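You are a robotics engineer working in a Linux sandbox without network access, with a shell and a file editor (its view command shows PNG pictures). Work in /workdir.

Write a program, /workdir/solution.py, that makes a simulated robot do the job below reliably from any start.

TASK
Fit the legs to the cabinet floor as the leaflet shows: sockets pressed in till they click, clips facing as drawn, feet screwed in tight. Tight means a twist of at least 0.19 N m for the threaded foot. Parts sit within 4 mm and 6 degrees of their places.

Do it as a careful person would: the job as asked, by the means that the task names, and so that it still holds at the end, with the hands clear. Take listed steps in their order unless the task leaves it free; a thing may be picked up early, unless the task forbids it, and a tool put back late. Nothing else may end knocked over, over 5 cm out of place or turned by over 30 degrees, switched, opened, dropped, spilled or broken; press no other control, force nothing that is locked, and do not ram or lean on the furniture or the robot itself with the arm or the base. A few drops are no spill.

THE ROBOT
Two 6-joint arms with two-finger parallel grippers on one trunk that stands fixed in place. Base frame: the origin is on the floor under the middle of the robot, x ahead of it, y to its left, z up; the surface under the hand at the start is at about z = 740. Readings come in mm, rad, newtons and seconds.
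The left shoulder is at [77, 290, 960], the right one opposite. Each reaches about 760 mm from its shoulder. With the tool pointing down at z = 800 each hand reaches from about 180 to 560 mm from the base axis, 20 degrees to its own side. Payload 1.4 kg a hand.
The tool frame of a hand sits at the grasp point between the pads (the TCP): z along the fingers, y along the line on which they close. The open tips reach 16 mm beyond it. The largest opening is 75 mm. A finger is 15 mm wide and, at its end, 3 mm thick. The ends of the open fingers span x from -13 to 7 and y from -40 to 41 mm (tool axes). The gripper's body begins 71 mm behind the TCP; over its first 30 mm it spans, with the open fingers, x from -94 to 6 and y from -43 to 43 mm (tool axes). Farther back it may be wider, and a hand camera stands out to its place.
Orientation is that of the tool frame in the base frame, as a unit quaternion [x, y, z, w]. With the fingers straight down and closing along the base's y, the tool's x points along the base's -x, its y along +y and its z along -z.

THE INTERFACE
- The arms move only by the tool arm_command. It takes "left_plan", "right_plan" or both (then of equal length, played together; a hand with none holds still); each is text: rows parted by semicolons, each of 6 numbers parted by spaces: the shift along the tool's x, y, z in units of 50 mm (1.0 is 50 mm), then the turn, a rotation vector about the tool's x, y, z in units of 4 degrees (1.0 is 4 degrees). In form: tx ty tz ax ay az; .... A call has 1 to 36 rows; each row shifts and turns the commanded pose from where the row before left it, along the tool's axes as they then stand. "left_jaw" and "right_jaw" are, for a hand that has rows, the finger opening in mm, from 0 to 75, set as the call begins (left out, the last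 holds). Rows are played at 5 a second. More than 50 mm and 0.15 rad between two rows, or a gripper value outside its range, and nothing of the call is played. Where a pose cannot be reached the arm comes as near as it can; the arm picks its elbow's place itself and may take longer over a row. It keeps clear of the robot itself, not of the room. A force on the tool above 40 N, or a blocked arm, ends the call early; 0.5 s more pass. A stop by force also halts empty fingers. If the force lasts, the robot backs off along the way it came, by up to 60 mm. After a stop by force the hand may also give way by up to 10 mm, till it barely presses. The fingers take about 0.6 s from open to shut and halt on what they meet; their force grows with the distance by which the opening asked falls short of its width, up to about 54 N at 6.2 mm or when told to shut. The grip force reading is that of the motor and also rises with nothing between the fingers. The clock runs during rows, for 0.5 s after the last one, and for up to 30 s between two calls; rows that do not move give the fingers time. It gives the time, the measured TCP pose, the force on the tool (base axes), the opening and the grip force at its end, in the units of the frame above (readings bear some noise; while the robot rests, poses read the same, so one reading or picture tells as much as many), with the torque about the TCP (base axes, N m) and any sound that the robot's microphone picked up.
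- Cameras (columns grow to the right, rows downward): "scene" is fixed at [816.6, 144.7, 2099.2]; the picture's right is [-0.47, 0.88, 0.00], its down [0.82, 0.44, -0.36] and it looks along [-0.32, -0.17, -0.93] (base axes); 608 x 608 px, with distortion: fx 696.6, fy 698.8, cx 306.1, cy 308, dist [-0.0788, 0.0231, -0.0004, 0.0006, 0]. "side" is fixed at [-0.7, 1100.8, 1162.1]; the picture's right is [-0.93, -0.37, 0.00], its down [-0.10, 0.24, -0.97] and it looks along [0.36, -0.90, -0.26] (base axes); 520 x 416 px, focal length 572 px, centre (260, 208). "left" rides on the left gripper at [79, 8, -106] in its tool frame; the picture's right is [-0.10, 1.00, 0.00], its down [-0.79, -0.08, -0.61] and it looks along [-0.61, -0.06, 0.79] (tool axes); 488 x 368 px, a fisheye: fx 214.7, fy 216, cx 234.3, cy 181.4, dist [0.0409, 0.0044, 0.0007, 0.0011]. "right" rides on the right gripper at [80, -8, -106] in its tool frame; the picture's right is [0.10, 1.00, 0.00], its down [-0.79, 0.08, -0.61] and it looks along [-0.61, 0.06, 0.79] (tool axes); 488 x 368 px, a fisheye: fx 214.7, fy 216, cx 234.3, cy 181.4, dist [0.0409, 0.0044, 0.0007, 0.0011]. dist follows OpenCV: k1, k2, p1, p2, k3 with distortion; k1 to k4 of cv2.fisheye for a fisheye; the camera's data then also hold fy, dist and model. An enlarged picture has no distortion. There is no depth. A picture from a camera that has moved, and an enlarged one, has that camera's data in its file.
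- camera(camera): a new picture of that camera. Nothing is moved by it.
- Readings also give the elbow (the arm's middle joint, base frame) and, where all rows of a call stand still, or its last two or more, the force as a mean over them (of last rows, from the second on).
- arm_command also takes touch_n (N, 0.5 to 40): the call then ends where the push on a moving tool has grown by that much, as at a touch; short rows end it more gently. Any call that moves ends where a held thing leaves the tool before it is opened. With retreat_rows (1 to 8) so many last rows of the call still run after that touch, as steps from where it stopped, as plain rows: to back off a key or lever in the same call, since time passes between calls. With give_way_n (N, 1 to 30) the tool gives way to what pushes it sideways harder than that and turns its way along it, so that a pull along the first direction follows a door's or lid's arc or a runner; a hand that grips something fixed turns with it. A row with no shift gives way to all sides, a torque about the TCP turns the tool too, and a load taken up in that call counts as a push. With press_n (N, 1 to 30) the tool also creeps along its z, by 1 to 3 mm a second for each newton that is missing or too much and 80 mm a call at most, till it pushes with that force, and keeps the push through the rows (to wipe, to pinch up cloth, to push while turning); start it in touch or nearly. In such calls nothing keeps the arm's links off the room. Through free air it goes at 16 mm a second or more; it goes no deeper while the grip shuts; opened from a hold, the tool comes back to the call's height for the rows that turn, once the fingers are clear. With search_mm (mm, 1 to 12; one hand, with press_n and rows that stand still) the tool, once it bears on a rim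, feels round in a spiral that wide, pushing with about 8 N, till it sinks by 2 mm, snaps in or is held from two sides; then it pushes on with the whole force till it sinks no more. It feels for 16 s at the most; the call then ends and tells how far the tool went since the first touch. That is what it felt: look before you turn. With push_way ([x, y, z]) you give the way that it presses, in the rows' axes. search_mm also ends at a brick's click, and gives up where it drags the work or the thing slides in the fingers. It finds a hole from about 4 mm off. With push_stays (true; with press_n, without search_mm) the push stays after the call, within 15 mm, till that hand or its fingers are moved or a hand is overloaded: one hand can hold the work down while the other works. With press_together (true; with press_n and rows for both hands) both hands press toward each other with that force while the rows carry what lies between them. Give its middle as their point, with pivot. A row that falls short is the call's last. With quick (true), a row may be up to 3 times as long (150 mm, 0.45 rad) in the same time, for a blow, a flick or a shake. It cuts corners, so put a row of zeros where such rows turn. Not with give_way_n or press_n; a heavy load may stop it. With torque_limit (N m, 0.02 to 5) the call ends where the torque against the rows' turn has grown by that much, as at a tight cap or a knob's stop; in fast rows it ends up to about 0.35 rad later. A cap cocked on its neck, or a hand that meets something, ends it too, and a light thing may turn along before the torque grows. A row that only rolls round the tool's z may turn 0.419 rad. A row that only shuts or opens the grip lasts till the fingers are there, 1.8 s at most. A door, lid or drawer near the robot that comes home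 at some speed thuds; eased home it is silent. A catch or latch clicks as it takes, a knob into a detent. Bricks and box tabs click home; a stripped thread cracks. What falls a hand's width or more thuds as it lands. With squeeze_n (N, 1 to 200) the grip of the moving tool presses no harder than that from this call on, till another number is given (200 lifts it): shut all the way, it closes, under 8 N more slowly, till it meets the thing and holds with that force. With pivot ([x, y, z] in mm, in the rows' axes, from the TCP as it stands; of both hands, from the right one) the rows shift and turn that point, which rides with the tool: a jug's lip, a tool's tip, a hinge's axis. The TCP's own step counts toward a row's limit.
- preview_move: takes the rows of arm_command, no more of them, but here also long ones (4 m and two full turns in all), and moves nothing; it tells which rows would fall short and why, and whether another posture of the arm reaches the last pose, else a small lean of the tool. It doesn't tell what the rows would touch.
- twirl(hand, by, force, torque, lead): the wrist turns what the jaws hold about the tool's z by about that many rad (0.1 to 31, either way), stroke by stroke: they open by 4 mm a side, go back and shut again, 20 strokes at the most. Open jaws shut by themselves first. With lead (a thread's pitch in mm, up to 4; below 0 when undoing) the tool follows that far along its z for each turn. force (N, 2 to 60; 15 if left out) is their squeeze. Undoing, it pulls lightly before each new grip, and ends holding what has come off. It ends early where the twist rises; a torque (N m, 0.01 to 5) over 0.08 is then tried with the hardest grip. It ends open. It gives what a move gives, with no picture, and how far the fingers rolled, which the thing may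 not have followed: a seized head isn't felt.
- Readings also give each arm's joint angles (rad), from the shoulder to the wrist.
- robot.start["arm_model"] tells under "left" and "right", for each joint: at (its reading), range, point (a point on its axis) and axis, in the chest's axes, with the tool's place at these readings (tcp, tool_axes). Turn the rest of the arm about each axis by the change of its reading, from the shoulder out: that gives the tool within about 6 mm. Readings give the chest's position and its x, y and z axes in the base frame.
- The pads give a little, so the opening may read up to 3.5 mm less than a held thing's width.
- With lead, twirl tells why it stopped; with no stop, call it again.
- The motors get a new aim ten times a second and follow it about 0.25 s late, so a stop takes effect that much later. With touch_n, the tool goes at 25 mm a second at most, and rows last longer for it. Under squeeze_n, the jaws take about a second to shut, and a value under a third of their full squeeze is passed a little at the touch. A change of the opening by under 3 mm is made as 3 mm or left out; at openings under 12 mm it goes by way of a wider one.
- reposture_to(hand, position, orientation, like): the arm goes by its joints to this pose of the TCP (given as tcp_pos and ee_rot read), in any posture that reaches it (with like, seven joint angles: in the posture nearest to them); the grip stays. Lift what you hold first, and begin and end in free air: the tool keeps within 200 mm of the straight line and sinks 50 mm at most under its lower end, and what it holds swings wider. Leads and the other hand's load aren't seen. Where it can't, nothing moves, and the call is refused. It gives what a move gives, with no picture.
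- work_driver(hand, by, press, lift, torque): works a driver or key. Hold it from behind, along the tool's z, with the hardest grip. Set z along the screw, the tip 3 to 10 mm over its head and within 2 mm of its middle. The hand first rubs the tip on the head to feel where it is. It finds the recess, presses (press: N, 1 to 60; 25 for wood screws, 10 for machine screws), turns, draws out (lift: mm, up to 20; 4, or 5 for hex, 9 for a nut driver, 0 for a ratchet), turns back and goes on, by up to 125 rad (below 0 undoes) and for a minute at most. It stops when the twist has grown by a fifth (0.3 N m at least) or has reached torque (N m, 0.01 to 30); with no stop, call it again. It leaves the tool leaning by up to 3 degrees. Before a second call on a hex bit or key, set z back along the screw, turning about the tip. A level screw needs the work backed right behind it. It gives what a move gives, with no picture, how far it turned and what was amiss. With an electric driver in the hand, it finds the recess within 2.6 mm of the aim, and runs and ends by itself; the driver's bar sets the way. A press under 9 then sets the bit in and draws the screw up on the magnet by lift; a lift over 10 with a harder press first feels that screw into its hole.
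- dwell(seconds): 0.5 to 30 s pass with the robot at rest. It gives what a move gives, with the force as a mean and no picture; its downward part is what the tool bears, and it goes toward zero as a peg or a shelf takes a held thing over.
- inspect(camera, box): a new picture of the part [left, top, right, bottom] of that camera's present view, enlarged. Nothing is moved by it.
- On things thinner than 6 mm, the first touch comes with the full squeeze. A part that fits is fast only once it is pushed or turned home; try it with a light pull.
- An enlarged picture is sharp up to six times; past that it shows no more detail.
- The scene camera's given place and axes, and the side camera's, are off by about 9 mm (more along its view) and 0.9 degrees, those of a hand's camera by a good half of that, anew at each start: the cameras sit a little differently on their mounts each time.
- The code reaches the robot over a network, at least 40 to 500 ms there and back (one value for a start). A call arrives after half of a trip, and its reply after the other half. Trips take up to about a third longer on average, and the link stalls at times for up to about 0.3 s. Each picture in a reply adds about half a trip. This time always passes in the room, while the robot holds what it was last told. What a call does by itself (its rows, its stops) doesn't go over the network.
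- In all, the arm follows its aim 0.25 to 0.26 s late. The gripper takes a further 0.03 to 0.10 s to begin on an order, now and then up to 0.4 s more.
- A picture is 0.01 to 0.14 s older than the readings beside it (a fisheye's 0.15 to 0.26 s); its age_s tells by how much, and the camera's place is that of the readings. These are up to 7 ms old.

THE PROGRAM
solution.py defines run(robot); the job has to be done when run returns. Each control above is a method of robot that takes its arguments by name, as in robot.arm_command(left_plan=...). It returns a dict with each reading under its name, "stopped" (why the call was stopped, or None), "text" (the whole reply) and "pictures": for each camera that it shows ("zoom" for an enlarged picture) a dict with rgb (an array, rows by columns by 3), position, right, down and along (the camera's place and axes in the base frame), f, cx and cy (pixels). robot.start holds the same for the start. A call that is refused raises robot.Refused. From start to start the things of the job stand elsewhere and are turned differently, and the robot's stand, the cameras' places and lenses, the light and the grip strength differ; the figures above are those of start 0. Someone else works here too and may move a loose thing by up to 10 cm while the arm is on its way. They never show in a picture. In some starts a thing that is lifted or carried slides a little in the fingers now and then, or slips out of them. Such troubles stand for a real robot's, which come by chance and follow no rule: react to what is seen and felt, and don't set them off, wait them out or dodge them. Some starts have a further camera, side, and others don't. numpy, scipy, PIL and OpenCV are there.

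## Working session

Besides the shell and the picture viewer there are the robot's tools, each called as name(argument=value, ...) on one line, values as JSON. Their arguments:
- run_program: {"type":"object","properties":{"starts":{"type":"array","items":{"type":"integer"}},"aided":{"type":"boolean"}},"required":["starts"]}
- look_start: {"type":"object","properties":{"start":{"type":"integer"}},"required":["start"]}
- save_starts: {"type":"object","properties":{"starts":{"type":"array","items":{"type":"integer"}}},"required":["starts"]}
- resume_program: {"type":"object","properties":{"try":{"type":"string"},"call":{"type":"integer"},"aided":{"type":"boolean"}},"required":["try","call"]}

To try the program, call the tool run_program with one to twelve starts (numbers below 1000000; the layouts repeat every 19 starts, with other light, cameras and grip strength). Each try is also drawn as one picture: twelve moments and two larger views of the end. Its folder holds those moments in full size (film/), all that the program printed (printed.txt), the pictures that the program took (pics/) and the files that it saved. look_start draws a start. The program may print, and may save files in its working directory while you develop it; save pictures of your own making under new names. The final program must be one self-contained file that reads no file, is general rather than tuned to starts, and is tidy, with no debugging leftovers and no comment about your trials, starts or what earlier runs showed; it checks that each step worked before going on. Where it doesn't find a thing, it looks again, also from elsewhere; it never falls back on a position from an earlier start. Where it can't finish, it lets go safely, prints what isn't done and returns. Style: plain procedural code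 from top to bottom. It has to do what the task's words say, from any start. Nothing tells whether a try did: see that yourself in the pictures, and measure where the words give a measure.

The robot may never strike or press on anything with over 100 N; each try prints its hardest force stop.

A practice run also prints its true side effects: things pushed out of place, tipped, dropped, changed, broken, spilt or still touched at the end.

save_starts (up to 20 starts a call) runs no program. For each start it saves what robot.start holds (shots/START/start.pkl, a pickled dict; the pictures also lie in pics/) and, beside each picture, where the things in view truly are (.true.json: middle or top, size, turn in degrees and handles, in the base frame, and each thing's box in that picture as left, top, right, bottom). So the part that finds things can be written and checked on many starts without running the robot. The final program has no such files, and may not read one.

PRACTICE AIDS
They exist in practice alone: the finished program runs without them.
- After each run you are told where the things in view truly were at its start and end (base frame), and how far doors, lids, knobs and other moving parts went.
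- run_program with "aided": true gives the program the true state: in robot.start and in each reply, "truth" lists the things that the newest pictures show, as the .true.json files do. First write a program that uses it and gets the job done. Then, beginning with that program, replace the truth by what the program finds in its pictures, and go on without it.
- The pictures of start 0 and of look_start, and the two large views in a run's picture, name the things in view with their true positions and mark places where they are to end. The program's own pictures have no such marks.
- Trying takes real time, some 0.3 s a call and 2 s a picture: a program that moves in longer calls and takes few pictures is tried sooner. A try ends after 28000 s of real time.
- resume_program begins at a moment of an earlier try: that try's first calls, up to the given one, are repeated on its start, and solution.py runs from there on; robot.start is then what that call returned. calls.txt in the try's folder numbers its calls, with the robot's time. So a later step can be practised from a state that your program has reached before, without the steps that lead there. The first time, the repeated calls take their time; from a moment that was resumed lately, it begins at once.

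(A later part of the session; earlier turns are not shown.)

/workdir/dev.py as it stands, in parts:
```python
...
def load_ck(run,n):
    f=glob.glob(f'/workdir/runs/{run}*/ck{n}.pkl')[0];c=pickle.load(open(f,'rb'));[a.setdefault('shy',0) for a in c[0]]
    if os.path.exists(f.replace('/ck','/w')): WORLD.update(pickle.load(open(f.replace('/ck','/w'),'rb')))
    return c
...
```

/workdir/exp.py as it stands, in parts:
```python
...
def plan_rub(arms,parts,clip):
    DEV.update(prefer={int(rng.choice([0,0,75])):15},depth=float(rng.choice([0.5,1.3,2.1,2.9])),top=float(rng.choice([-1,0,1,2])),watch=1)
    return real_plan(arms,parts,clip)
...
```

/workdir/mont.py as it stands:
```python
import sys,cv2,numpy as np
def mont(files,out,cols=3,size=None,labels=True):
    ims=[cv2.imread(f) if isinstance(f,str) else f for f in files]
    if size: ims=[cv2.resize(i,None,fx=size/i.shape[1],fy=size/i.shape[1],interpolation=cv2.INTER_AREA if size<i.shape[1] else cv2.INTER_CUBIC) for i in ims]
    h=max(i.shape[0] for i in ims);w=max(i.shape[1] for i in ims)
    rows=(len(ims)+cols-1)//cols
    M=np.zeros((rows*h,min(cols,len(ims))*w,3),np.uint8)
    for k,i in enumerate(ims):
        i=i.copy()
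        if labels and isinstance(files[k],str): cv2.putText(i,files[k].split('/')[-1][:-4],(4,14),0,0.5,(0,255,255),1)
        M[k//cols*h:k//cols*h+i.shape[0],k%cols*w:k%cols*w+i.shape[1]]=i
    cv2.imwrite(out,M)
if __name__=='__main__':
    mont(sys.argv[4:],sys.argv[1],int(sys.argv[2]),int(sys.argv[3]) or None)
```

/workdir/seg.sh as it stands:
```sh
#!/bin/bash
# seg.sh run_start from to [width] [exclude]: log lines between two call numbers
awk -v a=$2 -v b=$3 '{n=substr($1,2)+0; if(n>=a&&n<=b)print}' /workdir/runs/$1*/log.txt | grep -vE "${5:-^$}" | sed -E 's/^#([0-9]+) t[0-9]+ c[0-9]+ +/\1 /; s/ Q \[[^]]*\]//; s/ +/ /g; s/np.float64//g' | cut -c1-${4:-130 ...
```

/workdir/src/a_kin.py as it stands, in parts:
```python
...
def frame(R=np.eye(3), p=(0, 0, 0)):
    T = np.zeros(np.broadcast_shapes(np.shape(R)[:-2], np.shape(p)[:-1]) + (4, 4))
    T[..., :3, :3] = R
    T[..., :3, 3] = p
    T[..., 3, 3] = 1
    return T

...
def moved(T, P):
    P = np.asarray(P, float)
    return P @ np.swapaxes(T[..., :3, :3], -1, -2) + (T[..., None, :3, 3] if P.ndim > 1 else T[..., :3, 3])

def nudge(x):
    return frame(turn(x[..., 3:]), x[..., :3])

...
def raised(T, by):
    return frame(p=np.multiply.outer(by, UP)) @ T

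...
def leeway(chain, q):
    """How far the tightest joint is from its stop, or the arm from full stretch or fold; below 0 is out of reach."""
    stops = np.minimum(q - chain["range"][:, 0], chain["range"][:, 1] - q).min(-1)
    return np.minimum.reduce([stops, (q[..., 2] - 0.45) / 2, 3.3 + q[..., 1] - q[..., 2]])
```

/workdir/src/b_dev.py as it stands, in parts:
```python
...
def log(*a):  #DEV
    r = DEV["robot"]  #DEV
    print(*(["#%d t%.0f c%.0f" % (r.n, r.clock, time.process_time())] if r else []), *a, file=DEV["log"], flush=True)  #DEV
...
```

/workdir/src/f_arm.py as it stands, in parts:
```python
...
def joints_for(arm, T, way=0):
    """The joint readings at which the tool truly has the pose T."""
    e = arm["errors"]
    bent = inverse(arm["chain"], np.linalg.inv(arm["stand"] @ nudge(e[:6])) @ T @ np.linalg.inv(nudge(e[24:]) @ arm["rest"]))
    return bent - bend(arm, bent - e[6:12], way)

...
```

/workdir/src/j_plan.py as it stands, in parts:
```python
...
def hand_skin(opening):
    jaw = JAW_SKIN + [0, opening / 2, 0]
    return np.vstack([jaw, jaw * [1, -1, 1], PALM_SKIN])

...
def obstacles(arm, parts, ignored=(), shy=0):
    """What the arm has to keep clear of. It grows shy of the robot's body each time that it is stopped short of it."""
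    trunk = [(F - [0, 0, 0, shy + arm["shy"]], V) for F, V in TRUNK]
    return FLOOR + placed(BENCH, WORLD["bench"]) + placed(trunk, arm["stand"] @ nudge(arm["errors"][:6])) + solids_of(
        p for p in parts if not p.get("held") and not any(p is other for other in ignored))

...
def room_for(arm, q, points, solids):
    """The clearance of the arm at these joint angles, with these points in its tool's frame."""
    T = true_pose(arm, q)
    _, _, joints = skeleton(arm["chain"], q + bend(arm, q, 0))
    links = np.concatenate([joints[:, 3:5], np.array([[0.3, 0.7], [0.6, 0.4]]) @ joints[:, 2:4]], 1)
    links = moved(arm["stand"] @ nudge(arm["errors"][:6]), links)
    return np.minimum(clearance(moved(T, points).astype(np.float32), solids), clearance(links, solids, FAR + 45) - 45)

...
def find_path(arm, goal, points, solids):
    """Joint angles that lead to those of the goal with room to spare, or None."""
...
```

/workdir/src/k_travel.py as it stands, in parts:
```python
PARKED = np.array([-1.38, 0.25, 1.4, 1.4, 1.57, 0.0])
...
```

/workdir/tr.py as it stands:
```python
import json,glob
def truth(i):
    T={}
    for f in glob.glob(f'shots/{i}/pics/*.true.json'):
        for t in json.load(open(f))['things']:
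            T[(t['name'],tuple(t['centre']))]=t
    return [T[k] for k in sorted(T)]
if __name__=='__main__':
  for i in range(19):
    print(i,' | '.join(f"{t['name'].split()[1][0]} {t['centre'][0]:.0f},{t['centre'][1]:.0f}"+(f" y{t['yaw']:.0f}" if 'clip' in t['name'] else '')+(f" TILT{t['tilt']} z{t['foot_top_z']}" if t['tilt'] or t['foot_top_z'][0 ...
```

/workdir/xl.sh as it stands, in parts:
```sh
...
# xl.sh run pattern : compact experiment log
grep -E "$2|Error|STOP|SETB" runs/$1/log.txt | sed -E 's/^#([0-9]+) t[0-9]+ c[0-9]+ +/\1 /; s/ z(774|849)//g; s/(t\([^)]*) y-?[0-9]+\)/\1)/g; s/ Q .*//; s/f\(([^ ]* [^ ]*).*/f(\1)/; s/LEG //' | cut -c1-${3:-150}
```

```bash
cd /workdir && for s in 120 122 115; do echo $s; grep -E "rocked|righted" runs/052_start$s/log.txt | sed -E 's/ t[0-9]+ c[0-9]+ +LEG//; s/ z[0-9]+//g' | head -12; done; grep -h " tight [0-9]" runs/052*/log.txt | awk '{print $5,$6,$7}' | tr '\n' '|'
```

```text
120
#479 rocked c(-1 12 t0 y179) c(-16 -3 t20 y-80) t(-3 -1 t5 y9) f(-7 -1 t5 y-46)
#483 righted c(0 12 t0 y-179) c(-13 -2 t15 y-80) t(1 0 t0 y9) f(1 0 t0 y-46)
#515 rocked c(-1 12 t0 y179) c(-16 2 t20 y-99) t(-3 0 t5 y8) f(-7 1 t5 y-47)
#519 righted c(0 12 t0 y-179) c(-13 2 t15 y-99) t(1 0 t0 y8) f(1 0 t0 y-47)
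#582 rocked c(-2 12 t0 y179) c(-17 0 t19 y-91) t(-4 0 t5 y7) f(-7 0 t5 y-47)
#586 righted c(-1 12 t0 y-179) c(-13 0 t9 y-91) t(0 0 t0 y7) f(0 0 t0 y-47)
#603 rocked c(-2 12 t0 y179) c(-17 0 t19 y-93) t(-4 0 t5 y7) f(-8 0 t5 y-47)
#607 righted c(0 12 t0 y-179) c(-13 0 t12 y-92) t(1 -1 t0 y7) f(1 -1 t0 y-48)
#636 rocked c(-1 12 t0 y179) c(-16 1 t19 y-96) t(-3 0 t5 y7) f(-7 1 t5 y-48)
#640 righted c(0 12 t0 y-179) c(-13 1 t13 y-96) t(1 0 t0 y7) f(1 0 t0 y-48)
#675 rocked c(-2 12 t0 y179) c(-17 1 t20 y-92) t(-4 0 t5 y7) f(-8 1 t5 y-48)
#679 righted c(-1 12 t0 y-179) c(-13 0 t9 y-91) t(0 0 t0 y7) f(0 0 t0 y-48)
122
#479 rocked c(-1 12 t0 y179) c(-17 -3 t20 y-80) t(-4 -1 t5 y42) f(-8 -2 t5 y60)
#483 righted c(0 12 t0 y-179) c(-13 -2 t15 y-80) t(0 0 t0 y41) f(0 0 t0 y60)
#525 rocked c(-2 12 t0 y-180) c(-17 -1 t20 y-86) t(-4 0 t5 y41) f(-8 0 t6 y60)
#529 righted c(-1 12 t0 y-177) c(-14 -1 t14 y-86) t(0 -1 t0 y41) f(0 -1 t0 y59)
#546 rocked c(-2 12 t0 y-179) c(-17 -1 t20 y-87) t(-4 0 t5 y40) f(-8 0 t5 y59)
#550 righted c(-1 12 t0 y-177) c(-14 -1 t15 y-87) t(0 -1 t0 y40) f(0 -1 t0 y59)
#587 rocked c(-2 12 t0 y-179) c(-17 3 t19 y-105) t(-4 -1 t5 y23) f(-8 -1 t5 y41)
#591 righted c(-1 13 t0 y-176) c(-14 4 t14 y-105) t(0 0 t0 y22) f(0 0 t0 y40)
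#632 rocked c(-2 13 t4 y180) c(-17 5 t21 y-108) t(-4 1 t6 y23) f(-8 3 t6 y42)
#636 righted c(-1 12 t0 y-179) c(-13 4 t15 y-107) t(0 0 t0 y22) f(0 0 t0 y41)
#668 rocked c(-2 13 t4 y-179) c(-17 5 t21 y-107) t(-4 1 t5 y23) f(-8 3 t5 y42)
#672 righted c(-1 13 t0 y-178) c(-13 4 t15 y-107) t(0 0 t0 y23) f(0 0 t0 y41)
115
#486 rocked c(-2 12 t0 y179) c(-17 -4 t20 y-76) t(-4 -1 t5 y-149) f(-8 -2 t5 y0)
#490 righted c(0 12 t0 y-179) c(-13 -3 t16 y-77) t(0 0 t0 y-149) f(0 0 t0 y0)
#706 rocked c(-2 12 t0 y179) c(-17 0 t20 y-88) t(-4 0 t5 y-149) f(-8 0 t5 y0)
#710 righted c(0 13 t0 y-179) c(-12 0 t0 y-88) t(0 0 t0 y-150) f(0 0 t0 y0)
#731 rocked c(-2 13 t0 y179) c(-17 1 t20 y-95) t(-4 0 t5 y-166) f(-8 0 t5 y-17)
#735 righted c(-1 13 t0 y-180) c(-14 1 t14 y-97) t(0 0 t0 y-167) f(0 0 t0 y-18)
#752 rocked c(-2 13 t0 y178) c(-18 2 t20 y-99) t(-4 1 t5 y-167) f(-8 1 t5 y-18)
#756 righted c(0 13 t0 y-180) c(-14 2 t15 y-99) t(0 0 t0 y-167) f(0 0 t0 y-18)
#824 rocked c(-2 12 t0 y178) c(-18 1 t21 y-94) t(-4 0 t6 y-167) f(-9 0 t6 y-18)
#828 righted c(0 13 t0 y180) c(-14 1 t15 y-96) t(0 0 t0 y-168) f(0 0 t0 y-18)
#845 rocked c(-1 13 t0 y177) c(-17 2 t21 y-98) t(-4 1 t5 y-168) f(-8 1 t5 y-18)
#849 righted c(0 13 t0 y179) c(-14 2 t15 y-99) t(0 0 t0 y-168) f(0 0 t0 y-19)
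5.0 23 0.26|5.8 23 0.31|6.6 23 0.29|7.4 23 0.41|7.4 23 0.42|5.0 36 0.34|5.8 36 0.34|6.6 36 0.40|6.6 36 0.38|5.0 36 0.29|5.8 36 0.31|6.6 36 0.24|7.4 36 0.30|8.2 36 0.33|5.0 36 0.30|5.8 36 0.29|6.6 36 0.27|7.4 36 0.29|8.2 36 0.34|5.0 36 0.34|5.8 36 0.47|5.8 36 0.39|5.0 20 0.43|5.0 20 0.39|5.0 36 0.26|5.8 32 0.30|6.6 32 0.34|7.4 32 0.48|7.4 32 0.50|5.0 36 0.36|5.8 36 0.32|6.6 36 0.32|7.4 36 0.32|8.2 36 0.36|5.0 36 0.31|5.8 36 0.41|5.8 36 0.33|6.6 36 0.35|7.4 36 0.40|7.4 36 0.42|5.0 23 0.28|5.8 23 0.31|6.6 23 0.34|7.4 23 0.37|8.2 23 0.38|5.0 36 0.37|5.8 36 0.35|6.6 36 0.41|6.6 36 0.37|
```

```bash
cd /workdir && for s in 114 130 126 120; do echo $s; grep -E " lean [lr]| tight [0-9]|twisted|LEG tight" runs/052_start$s/log.txt | sed -E 's/ t[0-9]+ c[0-9]+ +(LEG)?/ /; s/ Q .*//; s/c\([^)]*\) //g' | awk '{printf "%s ", $0; if ($0 ~ /twisted|tight t/) print ""}' | cut -c1-230; done
```

```text
114
#272 lean l [ 83.7 153.5 880.5] F [-2.3, 3.3, 22.5] #273 tight 5.0 23 0.26 l [ 84.2 152.7 880.8] F [-3.9, 2.2, 22.4] #274  twisted t(1 -2 z773 t4 y124) f(2 -5 z847 t4 y127) 
#280 lean l [ 83.2 151.7 881.3] F [-2.4, 3.6, 22.3] #281 tight 5.8 23 0.31 l [ 83.5 150.4 881.7] F [-3.2, 1.7, 21.6] #282  twisted t(1 -3 z773 t4 y85) f(2 -6 z847 t4 y87) 
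#288 lean l [ 83.  150.5 880.7] F [-2.6, 4.0, 21.6] #289 tight 6.6 23 0.29 l [ 83.6 148.7 880.9] F [-3.1, 1.4, 21.8] #290  twisted t(1 -3 z773 t5 y47) f(2 -7 z846 t5 y47) 
#296 lean l [ 84.  148.6 881.9] F [-3.0, 2.8, 23.4] #297 tight 7.4 23 0.41 l [ 83.2 146.6 881.5] F [-3.7, 2.3, 21.8] #298  twisted t(1 -4 z773 t6 y12) f(2 -8 z846 t6 y7) 
#304 lean l [ 83.6 149.5 881.7] F [-3.5, 4.2, 21.8] #305 tight 7.4 23 0.42 l [ 83.  147.1 881. ] F [-3.1, 2.0, 23.3] #306  twisted t(1 -4 z772 t6 y-27) f(2 -8 z845 t6 y-32) 
#311  tight t(0 0 z774 t0 y-30) f(0 0 z849 t0 y-36) 
130
#367 lean l [ 80.1 154.4 876. ] F [-3.7, 2.2, 22.1] #368 tight 5.0 23 0.28 l [ 81.2 154.  876.3] F [-4.2, 0.9, 21.3] #369  twisted t(2 -2 z773 t3 y128) f(3 -4 z847 t3 y61) 
#375 lean l [ 78.3 151.9 876.6] F [-4.2, 2.8, 23.3] #376 tight 5.8 23 0.31 l [ 79.4 152.4 877. ] F [-4.8, 0.9, 21.9] #377  twisted t(2 -3 z773 t4 y88) f(2 -6 z847 t4 y21) 
#383 lean l [ 78.7 150.5 877.5] F [-4.8, 2.7, 22.7] #384 tight 6.6 23 0.34 l [ 80.1 151.5 878. ] F [-5.4, 1.1, 23.2] #385  twisted t(2 -4 z773 t5 y51) f(3 -7 z846 t5 y-19) 
#391 lean l [ 77.9 149.2 876.4] F [-3.3, 2.9, 22.9] #392 tight 7.4 23 0.37 l [ 79.7 150.1 876.9] F [-4.8, 1.1, 23.4] #393  twisted t(2 -4 z773 t5 y12) f(3 -7 z846 t5 y-58) 
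#399 lean l [ 78.3 149.  876.6] F [-3.1, 2.2, 22.7] #400 tight 8.2 23 0.38 l [ 79.9 148.7 877.2] F [-4.3, 1.2, 23.2] #401  twisted t(2 -3 z772 t6 y-26) f(3 -7 z846 t6 y-99) 
#406  tight t(-1 -1 z774 t0 y-29) f(-1 -1 z849 t0 y-101) 
126
#281 lean l [ 80.2 149.1 885.3] F [-3.3, 2.9, 18.5] #282 tight 5.0 20 0.43 l [ 79.6 149.7 885.2] F [-4.7, 1.3, 19.3] #283  twisted t(0 -4 z773 t6 y-22) f(0 -9 z846 t6 y-122) 
#289 lean l [ 79.9 148.2 885.8] F [-4.2, 3.6, 19.8] #290 tight 5.0 20 0.39 l [ 79.8 150.6 886. ] F [-4.6, 1.7, 17.8] #291  twisted t(0 -4 z773 t6 y-62) f(0 -8 z846 t6 y-162) 
#296  tight t(1 0 z774 t0 y-65) f(1 0 z849 t0 y-164) 
120
#338 lean l [-80.2 152.  878.1] F [-2.9, 3.9, 33.0] #339 tight 5.0 36 0.30 l [-82.4 151.9 881.7] F [-0.5, -0.4, 29.7] #340  twisted t(2 -3 z773 t4 y161) f(3 -5 z847 t4 y115) 
#346 lean l [-79.8 150.1 878.3] F [-3.9, 4.2, 31.9] #347 tight 5.8 36 0.29 l [-82.7 151.4 881.4] F [0.5, -0.1, 30.8] #348  twisted t(2 -3 z773 t4 y129) f(3 -6 z846 t4 y74) 
#354 lean l [-79.  148.8 877.7] F [-3.9, 2.9, 31.6] #355 tight 6.6 36 0.27 l [-81.7 150.5 881.4] F [-1.0, 1.6, 31.0] #356  twisted t(2 -3 z773 t5 y88) f(4 -7 z847 t5 y34) 
#362 lean l [-76.9 147.8 877.4] F [-3.6, 3.8, 33.9] #363 tight 7.4 36 0.29 l [-79.9 148.3 880.9] F [-0.7, 0.2, 31.1] #364  twisted t(2 -4 z773 t5 y48) f(4 -7 z846 t5 y-6) 
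#370 lean l [-75.1 146.  876. ] F [-3.7, 4.4, 32.8] #371 tight 8.2 36 0.34 l [-77.4 147.  879.8] F [2.2, 0.3, 30.7] #372  twisted t(3 -3 z773 t6 y8) f(5 -7 z846 t6 y-46) 
#377  tight t(1 0 z774 t0 y7) f(1 0 z849 t0 y-48) 
```

```bash
cd /workdir && grep -h "LEG later" runs/052*/log.txt | grep -oE "c\([^)]*\)" | grep -oE " t[0-9]+" | sort | uniq -c; cat dev.py | head -40; ls runs/052_start132/ck* runs/052_start128/ck* | tr '\n' ' '; cat an51.py | head -30
```

```text
     56  t0
      2  t1
      1  t16
      1  t2
      2  t3
import glob,pickle,json,time
for f in sorted(glob.glob('/workdir/src/[a-w]_*.py')): exec(compile(open(f).read(),f,'exec'))
from tr import truth
from mont import mont
from scipy.optimize import least_squares
np.set_printoptions(suppress=True,precision=2,linewidth=200)
OFF={0:(100,0),1:(0,0),2:(50,-50),3:(0,0),4:(50,150),5:(50,-50),6:(100,0),7:(150,50),8:(0,0),9:(100,50),10:(50,0),11:(100,150),12:(150,50),13:(150,0),14:(0,0),15:(0,50),16:(150,150),17:(50,50),18:(0,100)}
def centre(i): return np.array([335+OFF[i%19][0],-105+OFF[i%19][1],0.])
ALL=[(x,y) for x in(-85,85) for y in(-160,160)]
def draw_fit(v,k=1):
    im=cv2.resize(v['rgb'][...,::-1],None,fx=k,fy=k,interpolation=cv2.INTER_CUBIC).copy()
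    ok,uv,n,off,hgt,good=v['fit']
    for p,g in zip(uv,good): cv2.circle(im,tuple(np.round((p+0.5)*k-0.5).astype(int)),1,(0,255,0) if g else (0,0,255),-1)
    return im
def draw_fit(v,k=1,gamma=1):
    im=cv2.resize((255*(v['rgb'][...,::-1]/255.)**gamma).astype(np.uint8),None,fx=k,fy=k,interpolation=cv2.INTER_CUBIC).copy()
    if 'hidden' in v:
        im[cv2.resize(v['hidden'],im.shape[1::-1],interpolation=0)>0,0]=110
    if 'fit' in v:
        uv,n,off,hgt=v['fit']
        for p,g in zip(uv,(hgt>0)&(abs(off)<1.2)):
            x,y=np.round((p+0.5)*k-0.5).astype(int);im[y:y+2,x:x+2]=(0,255,0) if g else (0,0,255)
    return im
def tool_of(r,h): return frame(Rot.from_quat(r[h+'_ee_rot']).as_matrix(),r[h+'_tcp_pos'])
SETS=[96,97,98,99,100,102,103,104,107,108,112,113]
HEIGHT={'socket':41,'tube':105,'foot':44,'clip':14}
def true_part(t,c):
    kind=next(k for k in SHAPES if k in t['name']);p=np.array(t['centre'])-c
    a=np.radians(t['yaw']-90)
    if kind=='clip': p=p-12*np.array([np.cos(a),np.sin(a),0])
    return {'kind':kind,'T':frame(turn(a*UP),[p[0],p[1],t['foot_top_z'][0]]),'tilt':t['tilt'],'centre':np.array(t['centre'])-c}
def survey_data(i):
    V,tr,S,arms=pickle.load(open(glob.glob(f'/workdir/runs/*_start{i}/survey.pkl')[-1],'rb'))
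    given=V['scene']['T'];m=locate(V['scene'],HOLES,np.r_[[10]*3,[0.016]*3],0.03)
    for n in('zl','zr','zm'): V[n]['T']=V['scene']['T']@np.linalg.inv(given)@V[n]['T']
    return V,[true_part(t,centre(i)) for t in truth(i%19)],S,arms,m
def load_view(run,n):
    w=pickle.load(open(glob.glob(f'/workdir/runs/{run}*/views/{n}.pkl')[0],'rb'))
    w['rgb']=cv2.imdecode(w.pop('png'),1)
    if 'hidden' in w: w['hidden']=cv2.imdecode(w['hidden'],0)
runs/052_start128/ck104.pkl runs/052_start128/ck128.pkl runs/052_start128/ck154.pkl runs/052_start128/ck177.pkl runs/052_start128/ck273.pkl runs/052_start128/ck459.pkl runs/052_start128/ck551.pkl runs/052_start128/ck591.pkl runs/052_start128/ck601.pkl runs/052_start128/ck612.pkl runs/052_start128/ck642.pkl runs/052_start128/ck685.pkl runs/052_start128/ck72.pkl runs/052_start128/ck723.pkl runs/052_start128/ck733.pkl runs/052_start128/ck744.pkl runs/052_start128/ck755.pkl runs/052_start128/ck766.pkl runs/052_start128/ck777.pkl runs/052_start128/ck788.pkl runs/052_start128/ck799.pkl runs/052_start128/ck822.pkl runs/052_start128/ck832.pkl runs/052_start128/ck843.pkl runs/052_start128/ck854.pkl runs/052_start128/ck865.pkl runs/052_start128/ck876.pkl runs/052_start128/ck887.pkl runs/052_start132/ck139.pkl runs/052_start132/ck169.pkl runs/052_start132/ck193.pkl runs/052_start132/ck220.pkl runs/052_start132/ck247.pkl runs/052_start132/ck335.pkl runs/052_start132/ck505.pkl runs/052_start132/ck645.pkl runs/052_start132/ck72.pkl runs/052_start132/ck785.pkl from dev import *
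import sys,dev
dev.log=lambda *a:None
dev.DEV['prefer']={0:np.inf}
for s,n in ((47,857),(53,1004),(58,905),(60,1098),(65,794)):
    arms,parts=load_ck('041_start%d'%s,n)[:2]
    print(s,[moved(np.linalg.inv(a['stand']@nudge(a['errors'][:6])),[-85,-160,800]).round() for a in arms])
    for clip in sorted([p for p in parts if p['kind']=='clip'],key=lambda p:(p['hole'],p['goal'][2,3])):
        clip['lie']=np.array([0,0,0,0,0.24,0.])
        p=plan_rub(arms,parts,clip)
        if not p: print('  none');continue
        arm,o,tool,poses=p
        T=poses[0]@frame(p=[(-2,0,0),(7,0,-6),(7,0,22)])@tool
        Q=joints_for(arm,T);sol=obstacles(arm,parts,[clip],6)
        r=np.array([room_for(arm,Q,hand_skin(75),[x]).min() for x in sol])
        print('  ',clip['hole'],arm['hand'],'z',tool[:3,2].round(2),'y',tool[:3,1].round(2),'room',room_for(arm,Q,hand_skin(75),sol).round(1),'spare %.2f'%leeway(arm['chain'],Q).min(),[(sol[i][1].mean(0).round().tolist(),round(r[i],1)) for i in np.argsort(r)[:2]])
```

```bash
cd /workdir && tail -8 dev.py; cat > an53.py <<'E'
from dev import *
import sys,dev
dev.log=lambda *a:None
for s,n in ((132,645),(128,744)):
    arms,parts=load_ck('052_start%d'%s,n)[:2]
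    print(s,[moved(np.linalg.inv(a['stand']@nudge(a['errors'][:6])),[-85,-160,800]).round() for a in arms],[a['shy'] for a in arms])
    clip=[p for p in parts if p['kind']=='clip' and p.get('hole')][0];clip.pop('rubs',0)
    for shy in (0,-6,-11,-16):
      for yaw in (0,-0.2):
        for a in arms: a['shy']=shy
        clip['lie']=np.array([0,0,0,0,0.24,yaw])
        p=plan_rub(arms,parts,clip)
        if not p: print(shy,yaw,'  none');continue
        arm,o,tool,poses=p
        T=poses[0]@frame(p=[(-2,0,0),(7,0,-6),(7,0,22)])@tool
        Q=joints_for(arm,T);sol=obstacles(arm,parts,[clip],6)
        r=np.array([room_for(arm,Q,hand_skin(o),[x]).min() for x in sol])
        arm['q']=PARKED.copy();t=time.time()
        path=find_path(arm,Q[2],hand_skin(o),obstacles(arm,parts))
        print(shy,yaw,arm['hand'],o,len(poses),'z',tool[:3,2].round(2),'y',tool[:3,1].round(2),'room',room_for(arm,Q,hand_skin(o),sol).round(1),'spare %.2f'%leeway(arm['chain'],Q).min(),[(sol[i][1].mean(0).round().tolist(),float(round(r[i],1))) for i in np.argsort(r)[:2]],'path',path is not None,'%.1f'%(time.time()-t))
E
python3 an53.py
```

```text
        for x,y in np.round((project(v,P)+0.5)*k-0.5).astype(int):
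            if 0<=x<im.shape[1] and 0<=y<im.shape[0]: im[y,x]=(0,255,0)
    return im
def tile(ims,cols,out='/workdir/v/m.png'):
    h,w=max(i.shape[0] for i in ims),max(i.shape[1] for i in ims);rows=-(-len(ims)//cols)
    M=np.zeros((rows*h,cols*w,3),np.uint8)
    for k,i in enumerate(ims): M[k//cols*h:k//cols*h+i.shape[0],k%cols*w:k%cols*w+i.shape[1]]=i
    cv2.imwrite(out,M)
132 [array([ 249., -162.,  801.]), array([ 242., -169.,  800.])] [0, 0]
0 0   none
0 -0.2   none
-6 0 left 75 2 z [-0.03  0.87 -0.5 ] y [-1.    0.    0.05] room [10.2  4.5  4.2] spare 0.86 [([-85.0, -160.0, 886.0], 4.2), ([-288.0, 3.0, 804.0], 7.4)] path True 0.1
-6 -0.2 left 75 3 z [-0.03  0.87 -0.5 ] y [-1.    0.    0.05] room [10.2  4.5  4.2] spare 0.81 [([-85.0, -160.0, 886.0], 4.2), ([-85.0, -160.0, 787.0], 11.9)] path True 0.1
-11 0 right 75 2 z [-0.04  0.57 -0.82] y [ 1.    0.   -0.05] room [8.6 6.  6.2] spare 0.41 [([-282.0, 9.0, 803.0], 6.0), ([-85.0, -160.0, 886.0], 8.6)] path True 0.7
-11 -0.2 right 75 3 z [-0.04  0.57 -0.82] y [ 1.    0.   -0.05] room [ 8.6  9.9 11.7] spare 0.33 [([-85.0, -160.0, 886.0], 8.6), ([-85.0, -160.0, 787.0], 11.7)] path True 1.1
-16 0 right 75 2 z [-0.11  0.64 -0.76] y [ 0.99  0.   -0.14] room [14.1  9.5  9.8] spare 0.36 [([-282.0, 9.0, 803.0], 9.5), ([-85.0, -160.0, 886.0], 9.8)] path True 1.0
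-16 -0.2 right 75 3 z [-0.11  0.64 -0.76] y [ 0.99  0.   -0.14] room [14.1 11.6  9.8] spare 0.27 [([-85.0, -160.0, 886.0], 9.8), ([-85.0, -160.0, 787.0], 11.6)] path True 0.9
128 [array([ 253., -261.,  803.]), array([ 265., -272.,  796.])] [0, 0]
0 0 right 75 2 z [-0.11 -0.64 -0.76] y [-0.99  0.    0.14] room [14.1  9.6  9.8] spare 0.58 [([-305.0, 112.0, 809.0], 9.6), ([-85.0, -160.0, 886.0], 9.8)] path True 0.1
0 -0.2 right 75 3 z [-0.11  0.64 -0.76] y [ 0.99  0.   -0.14] room [14.1 11.6  9.8] spare 0.42 [([-85.0, -160.0, 886.0], 9.8), ([-85.0, -160.0, 787.0], 11.6)] path False 0.9
-6 0 right 75 2 z [-0.1  -0.71 -0.7 ] y [-0.99  0.    0.14] room [14.1 11.5 10.7] spare 0.64 [([-85.0, -160.0, 886.0], 10.7), ([-85.0, -160.0, 787.0], 11.5)] path True 0.1
-6 -0.2 right 75 3 z [-0.11  0.64 -0.76] y [ 0.99  0.   -0.14] room [14.1 11.6  9.8] spare 0.42 [([-85.0, -160.0, 886.0], 9.8), ([-85.0, -160.0, 787.0], 11.6)] path False 0.9
-11 0 right 75 2 z [-0.12  0.56 -0.82] y [ 0.99  0.14 -0.05] room [14.3 12.  14.3] spare 0.61 [([-85.0, -160.0, 787.0], 12.0), ([-305.0, 112.0, 809.0], 14.2)] path True 0.6
-11 -0.2 right 75 3 z [-0.12  0.56 -0.82] y [ 0.99  0.14 -0.05] room [14.3 12.  16.9] spare 0.50 [([-85.0, -160.0, 787.0], 12.0), ([-85.0, -160.0, 886.0], 15.8)] path True 0.5
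-16 0 right 75 2 z [-0.12  0.56 -0.82] y [ 0.99  0.14 -0.05] room [14.3 12.  16.9] spare 0.61 [([-85.0, -160.0, 787.0], 12.0), ([-85.0, -160.0, 886.0], 15.8)] path True 0.6
-16 -0.2 right 75 3 z [-0.12  0.56 -0.82] y [ 0.99  0.14 -0.05] room [14.3 12.  16.9] spare 0.50 [([-85.0, -160.0, 787.0], 12.0), ([-85.0, -160.0, 886.0], 15.8)] path True 0.6
```

```bash
cd /workdir && grep -B6 "no clear way" runs/052_start{122,127,114}/log.txt | grep -vE "creep|floor" | sed -E 's/runs.052_start//; s/.log.txt.//; s/ t[0-9]+ c[0-9]+ +/ /' | cut -c1-150; cat > an54.py <<'E'
from dev import *
import sys,dev
dev.log=lambda *a:None
arms,parts=load_ck('052_start128',744)[:2]
clip=[p for p in parts if p['kind']=='clip' and p.get('hole')][0];clip.pop('rubs',0)
clip['lie']=np.array([0,0,0,0,0.24,-0.2])
arm,o,tool,poses=plan_rub(arms,parts,clip)
T=poses[0]@frame(p=(7,0,22))@tool
q=joints_for(arm,T);print(q,PARKED,arm['chain']['range'].T)
sol=obstacles(arm,parts)
for up in (0,10,25,50,80,110):
    Q=joints_for(arm,raised(T,up))[None]
    r=np.array([room_for(arm,Q,hand_skin(o),[x]).min() for x in sol])
    print(up,Q,'%.2f'%leeway(arm['chain'],Q)[0],[(sol[i][1].mean(0).round().tolist(),float(round(r[i],1))) for i in np.argsort(r)[:2]])
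E
python3 an54.py
```

```text
122#344 LEG lifted c(10 8 z800 t0 y130) c(-5 12 z811 t10 y-158) t(-1 0 z774 t0 y36) f(0 0 z849 t0 y55)
122#350 LEG drawn c(9 9 z800 t0 y142) c(-12 2 z811 t9 y-103) t(1 -1 z774 t1 y38) f(2 -1 z849 t1 y57)
122#353 LEG left c(9 9 z800 t0 y142) c(-13 3 z810 t14 y-107) t(0 -1 z774 t0 y38) f(0 -1 z849 t0 y57)
122#354 SETBACK there is no clear way for the arm 
--
122#492 LEG lifted c(0 12 z800 t0 y-179) c(-12 -2 z813 t2 y-79) t(0 0 z774 t0 y41) f(0 0 z849 t0 y60)
122#495 LEG drawn c(0 12 z800 t0 y-179) c(-12 -1 z814 t0 y-85) t(0 0 z774 t0 y41) f(0 0 z849 t0 y59)
122#498 LEG left c(0 12 z800 t0 y-179) c(-12 -1 z814 t0 y-85) t(0 0 z774 t0 y41) f(0 0 z849 t0 y59)
122#499 SETBACK there is no clear way for the arm 
--
127#483 LEG lifted c(11 -2 z800 t2 y82) c(-14 0 z808 t15 y-97) t(0 -2 z774 t2 y-77) f(0 -3 z849 t2 y-141)
127#490 LEG drawn c(6 10 z800 t2 y158) c(-8 -11 z808 t12 y-43) t(1 -2 z774 t2 y-75) f(2 -4 z849 t2 y-140)
127#493 LEG left c(6 10 z800 t2 y159) c(-8 -12 z808 t12 y-42) t(1 -2 z774 t2 y-75) f(2 -3 z849 t2 y-140)
127#494 SETBACK there is no clear way for the arm 
--
114#456 LEG lifted c(3 11 z800 t0 y166) t(0 -1 z774 t0 y98) f(0 -1 z849 t0 y93)
114#459 LEG drawn c(2 11 z800 t0 y174) t(0 -1 z774 t0 y98) f(0 -1 z849 t0 y93)
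114#462 LEG left c(2 11 z800 t0 y174) t(0 -1 z774 t0 y98) f(0 -1 z849 t0 y93)
114#463 SETBACK there is no clear way for the arm 
[ 0.69  0.5   2.13  1.11  2.05 -0.44] [-1.38  0.25  1.4   1.4   1.57  0.  ] [[-2.58 -1.54  0.03 -1.54  0.03 -2.06]
 [ 3.02  2.06  3.05  1.54  3.11  2.06]]
0 [[ 0.69  0.5   2.13  1.11  2.05 -0.44]] 0.42 [([-85.0, -160.0, 886.0], 9.8), ([-86.0, -160.0, 826.0], 13.6)]
10 [[ 0.69  0.47  2.12  1.15  2.05 -0.44]] 0.38 [([-85.0, -160.0, 886.0], 1.0), ([-86.0, -160.0, 826.0], 13.7)]
25 [[ 0.69  0.43  2.11  1.21  2.05 -0.44]] 0.33 [([-85.0, -160.0, 886.0], 0.6), ([-86.0, -160.0, 826.0], 14.0)]
50 [[ 0.69  0.37  2.08  1.3   2.05 -0.44]] 0.23 [([-85.0, -160.0, 886.0], 3.9), ([-86.0, -160.0, 826.0], 16.8)]
80 [[ 0.69  0.31  2.03  1.42  2.05 -0.44]] 0.12 [([-85.0, -160.0, 886.0], 16.0), ([-86.0, -160.0, 826.0], 29.6)]
110 [[ 0.69  0.25  1.96  1.54  2.05 -0.45]] -0.00 [([0.0, 0.0, 731.0], 30.0), ([109.0, -220.0, 666.0], 30.0)]
```

```bash
cd /workdir && ./seg.sh 052_start128 334 352 170 'look|floor|LEG'; ./seg.sh 052_start115 490 505 170 'look|floor|LEG'; python3 - <<'E'
import re,glob,numpy as np
A=[[],[]];W=[[],[]]
for f in glob.glob('/workdir/runs/052*/log.txt'):
    for l in open(f):
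        if ' RUB ' in l: k=0
        if 'creep' in l:
            a,b=re.findall(r'\[(.*?)\]',l);A[k].append([float(x) for x in a.split()]);W[k].append([float(x) for x in b.split()]);k+=1
for k in(0,1): print(len(A[k]),'short mean',np.mean(A[k],0).round(1),'sd',np.std(A[k],0).round(1),'where sd',np.std(W[k],0).round(1))
E
```

```text
334 plan 6.7
334 RUB (-85.0, -160.0) 800.0 right 4 x [0.09 0.77 0.64] z [-0.11 0.64 -0.76] o 75 depth 1.3,0.0 drop 2.0 (-1.4 -0.5 0.0 | -0.1 -0.6 -21.3)
338 settle 2.0 [ 3. -7. 3. 10. 10. 1.]
339 settle 1.1 [ 1. -2. 2. 7. 5. -0.]
339 settled [ 5.3 -1.1 -3.1]
341 creep [-0. -3. -2. 3. 1. 4.] [-1.4 -0.8 -1.2]
345 creep [ -9. -4. -19. -3. 1. 2.] [3.6 3.4 0.3]
490 plan 10.7
490 RUB (-85.0, 160.0) 814.0 right 3 x [ 0.01 0.43 -0.91] z [-0.15 -0.89 -0.42] o 75 depth 2.1,2.0 drop 6.4 (-1.9 0.8 0.0 | -0.9 14.9 15.4)
496 settle 0.7 [-0. 1. 1. 16. 3. 6.]
496 settled [ 2.9 -0.8 -5. ]
498 creep [ 1. -3. -3. -3. 0. -7.] [-2.9 -0.4 2.9]
502 creep [-4. -7. -6. 2. -6. -6.] [-1.2 1. 2.6]
168 short mean [ 0.2 -0.8 -1.1 -1.7 -1.5 -0.9] sd [1.8 3.  4.  5.2 3.9 2.6] where sd [0.9 0.9 1.6]
155 short mean [-1.4 -1.1 -3.5 -1.1 -0.4 -1. ] sd [4.1 3.3 6.  5.7 4.6 3.9] where sd [1.5 1.6 1.7]
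```

```bash
cd /workdir && cat > an55.py <<'E'
import re,glob,sys,numpy as np
E=[]
for f in sorted(glob.glob('/workdir/runs/%s*/log.txt'%sys.argv[1])):
    last=[];e=[];cur=None
    L=open(f).read().split('\n')
    for i,l in enumerate(L):
        if ' CLIP ' in l:
            x=[float(v) for v in re.search(r'\((.*?)\)',l)[1].replace('|','').split()];m=[int(v) for v in l.split(')')[1].split()[:2]];last.append(x+m)
        if 'LEG seen' in l:
            c=re.findall(r'c\((-?\d+) (-?\d+) z\d+ t(\d+) y(-?\d+)\)',l)
            if len(last)==len(c):
                for x,t in zip(last[::-1],c):
                    d=(x[5]-int(t[3])+45)%90-45
                    e.append([d,np.hypot(x[3],max(x[4],0))-int(t[2]),int(t[2]),x[5],len(c),x[4]])
            last=[]
    e=np.array(e)
    if len(e):
        k=(e[:,2]<5)&(abs(e[:,3])<12);E.append(e)
        if k.any(): print(f[14:27],len(e),'flat: yaw err %.1f sd %.1f max %.1f | tip read %.1f sd %.1f'%(e[k,0].mean(),e[k,0].std(),abs(e[k,0]).max(),e[k,5].mean(),e[k,5].std()),'| tipped: min read',np.sort(e[e[:,2]>5,5]-e[e[:,2]>5,2])[:3].round(1))
E
python3 an55.py 052
```

```text
052_start114/ 27 flat: yaw err -0.4 sd 0.3 max 1.1 | tip read 0.4 sd 0.3 | tipped: min read [-1.5 -1.1 -0.8]
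052_start115/ 32 flat: yaw err -0.2 sd 0.7 max 1.3 | tip read -0.1 sd 0.9 | tipped: min read [-1.1 -0.9 -0.7]
052_start116/ 23 flat: yaw err -0.8 sd 0.6 max 1.7 | tip read -2.5 sd 0.8 | tipped: min read [-7.8 -1.9 -1.6]
052_start120/ 30 flat: yaw err -0.3 sd 0.3 max 0.8 | tip read 0.3 sd 0.7 | tipped: min read [-1.6 -0.8 -0.8]
052_start122/ 36 flat: yaw err -0.4 sd 0.5 max 1.3 | tip read -0.5 sd 0.7 | tipped: min read [-1.7 -1.7 -1.1]
052_start126/ 29 flat: yaw err -0.2 sd 0.3 max 0.6 | tip read 0.5 sd 0.2 | tipped: min read [-2.  -1.4 -0.8]
052_start127/ 26 flat: yaw err -0.5 sd 0.3 max 0.9 | tip read -1.5 sd 0.8 | tipped: min read [-5.  -4.6 -1.5]
052_start128/ 37 flat: yaw err 0.1 sd 0.3 max 0.6 | tip read -0.6 sd 0.8 | tipped: min read [-3.  -2.2 -1.4]
052_start129/ 24 flat: yaw err -0.1 sd 0.3 max 0.6 | tip read -0.0 sd 0.6 | tipped: min read [-0.5 -0.5 -0.4]
052_start130/ 23 flat: yaw err -0.5 sd 0.3 max 0.9 | tip read 0.7 sd 0.1 | tipped: min read [-2.2  0.   0.3]
```

```bash
cd /workdir && grep -E "CLIP|socket \[|LEG seen" runs/052_start116/log.txt | sed -E 's/ t[0-9]+ c[0-9]+ +/ /; s/ t\(.*//' | awk '{printf "%s ", $0; if ($0 ~ /seen/) print ""}' | cut -c1-170 | sed -n 3,14p; cat sv.py | head -20
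```

```text
#456 socket [0.49 0.11 0.53] 96 96 #456 CLIP 456 (-1.8 0.3 0.2 | 0.9 -0.6 -7.7) 148 152 [  39. -141.  173.] #457 LEG seen c(-12 1 z800 t0 y-98) 
#484 socket [0.12 0.27 0.46] 117 118 #484 CLIP 484 (-1.5 -0.0 0.1 | -0.2 -2.3 -1.7) 119 157 [  29. -146.  169.] #485 LEG seen c(-12 1 z800 t1 y-90) 
#506 socket [-0.72  1.07  0.29] 122 123 #506 CLIP 506 (-1.1 0.3 -0.2 | 1.3 13.6 -1.4) 135 142 [-15. 175. 136.] #507 LEG seen c(-14 0 z796 t14 y-92) 
#523 socket [0.31 0.34 0.33] 116 117 #523 CLIP 523 (-1.0 -0.1 0.0 | 0.2 -1.4 0.0) 144 154 [  21. -144.  170.] #524 LEG seen c(-12 0 z800 t0 y-90) 
#545 socket [-0.63  0.94  0.19] 123 124 #545 CLIP 545 (-1.5 0.2 -0.2 | 0.6 15.2 -8.0) 132 138 [-36. 169. 130.] #546 LEG seen c(-14 2 z796 t16 y-98) 
#564 socket [0.54 0.27 0.78] 114 115 #564 CLIP 564 (-1.1 -0.2 -0.2 | 1.1 5.1 -5.7) 140 148 [  15. -143.  173.] #565 LEG seen c(-13 2 z798 t7 y-96) 
#582 socket [0.3  0.5  0.61] 116 116 #582 CLIP 582 (-1.2 0.4 0.2 | -0.6 -2.9 -4.5) 136 152 [  35. -146.  168.] #583 LEG seen c(-12 1 z800 t0 y-94) 
#604 socket [0.12 0.88 0.41] 123 125 #604 CLIP 604 (-1.5 -0.0 -0.2 | 1.0 14.4 -5.5) 134 140 [-20. 176. 135.] #605 LEG seen c(-14 2 z796 t16 y-96) 
#623 socket [0.32 0.5  0.69] 116 116 #623 CLIP 623 (-1.3 -0.0 0.3 | -0.4 -2.9 -2.6) 124 153 [  32. -145.  169.] #624 LEG seen c(-12 1 z800 t0 y-92) 
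#645 socket [-0.02  0.7   0.51] 124 125 #645 CLIP 645 (-1.1 -0.3 -0.2 | 0.5 14.7 -7.6) 134 139 [-27. 172. 133.] #646 LEG seen c(-14 2 z796 t16 y-98) 
#665 socket [0.11 0.49 0.4 ] 116 116 #665 CLIP 665 (-1.3 0.3 0.2 | -0.8 -3.4 -3.2) 130 153 [  34. -145.  167.] #666 LEG seen c(-12 0 z800 t0 y-92) 
#687 socket [-0.54  1.08 -0.05] 120 121 #687 CLIP 687 (-1.3 0.2 -0.3 | 1.4 14.8 -3.4) 130 137 [-18. 176. 132.] #688 LEG seen c(-14 1 z796 t16 y-93) 
# sv.py run cols scale n n n ... [ckN] : montage of kept views (with parts of checkpoint N, else with last fit)
from dev import *
import sys
run,cols,k=sys.argv[1],int(sys.argv[2]),float(sys.argv[3]);ns=[a for a in sys.argv[4:] if a.isdigit()];ck=[a[2:] for a in sys.argv[4:] if a.startswith('ck')]
ims=[]
for n in ns:
    v=load_view(run,n)
    if 'raw' in sys.argv: v.pop('fit',0);v.pop('hidden',0)
    im=draw_parts(v,load_ck(run,ck[0])[1],k) if ck else draw_fit(v,k,0.8)
    cv2.putText(im,n,(4,16),0,0.6,(0,255,255),2);ims.append(im)
tile(ims,cols)
```

```bash
cd /workdir && grep -E "CLIP|socket \[|LEG seen" runs/052_start116/log.txt | sed -E 's/ t[0-9]+ c[0-9]+ +/ /; s/ t\(.*//' | awk '{printf "%s ", $0; if ($0 ~ /seen/) print ""}' | grep -E " t[67] " | cut -c1-170; grep -E "CLIP|socket \[|LEG seen" runs/052_start116/log.txt | grep -E "#75[0-3]"| cut -c1-120;  python3 sv.py 052_start116 3 1 752 665 564
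```

```text
#564 socket [0.54 0.27 0.78] 114 115 #564 CLIP 564 (-1.1 -0.2 -0.2 | 1.1 5.1 -5.7) 140 148 [  15. -143.  173.] #565 LEG seen c(-13 2 z798 t7 y-96) 
#752 socket [0.18 0.33 0.69] 116 116 #752 CLIP 752 (-1.5 0.9 -0.2 | 1.7 4.9 -3.0) 144 147 [   9. -142.  174.] #753 LEG seen c(-13 0 z798 t6 y-93) 
#752 t1726 c90   socket [0.18 0.33 0.69] 116 116
#752 t1726 c91   CLIP 752 (-1.5 0.9 -0.2 | 1.7 4.9 -3.0) 144 147 [   9. -142.  174.]
#753 t1726 c91    LEG seen c(-13 0 z798 t6 y-93) t(0 0 z774 t0 y-41) f(0 0 z849 t0 y-35)
```

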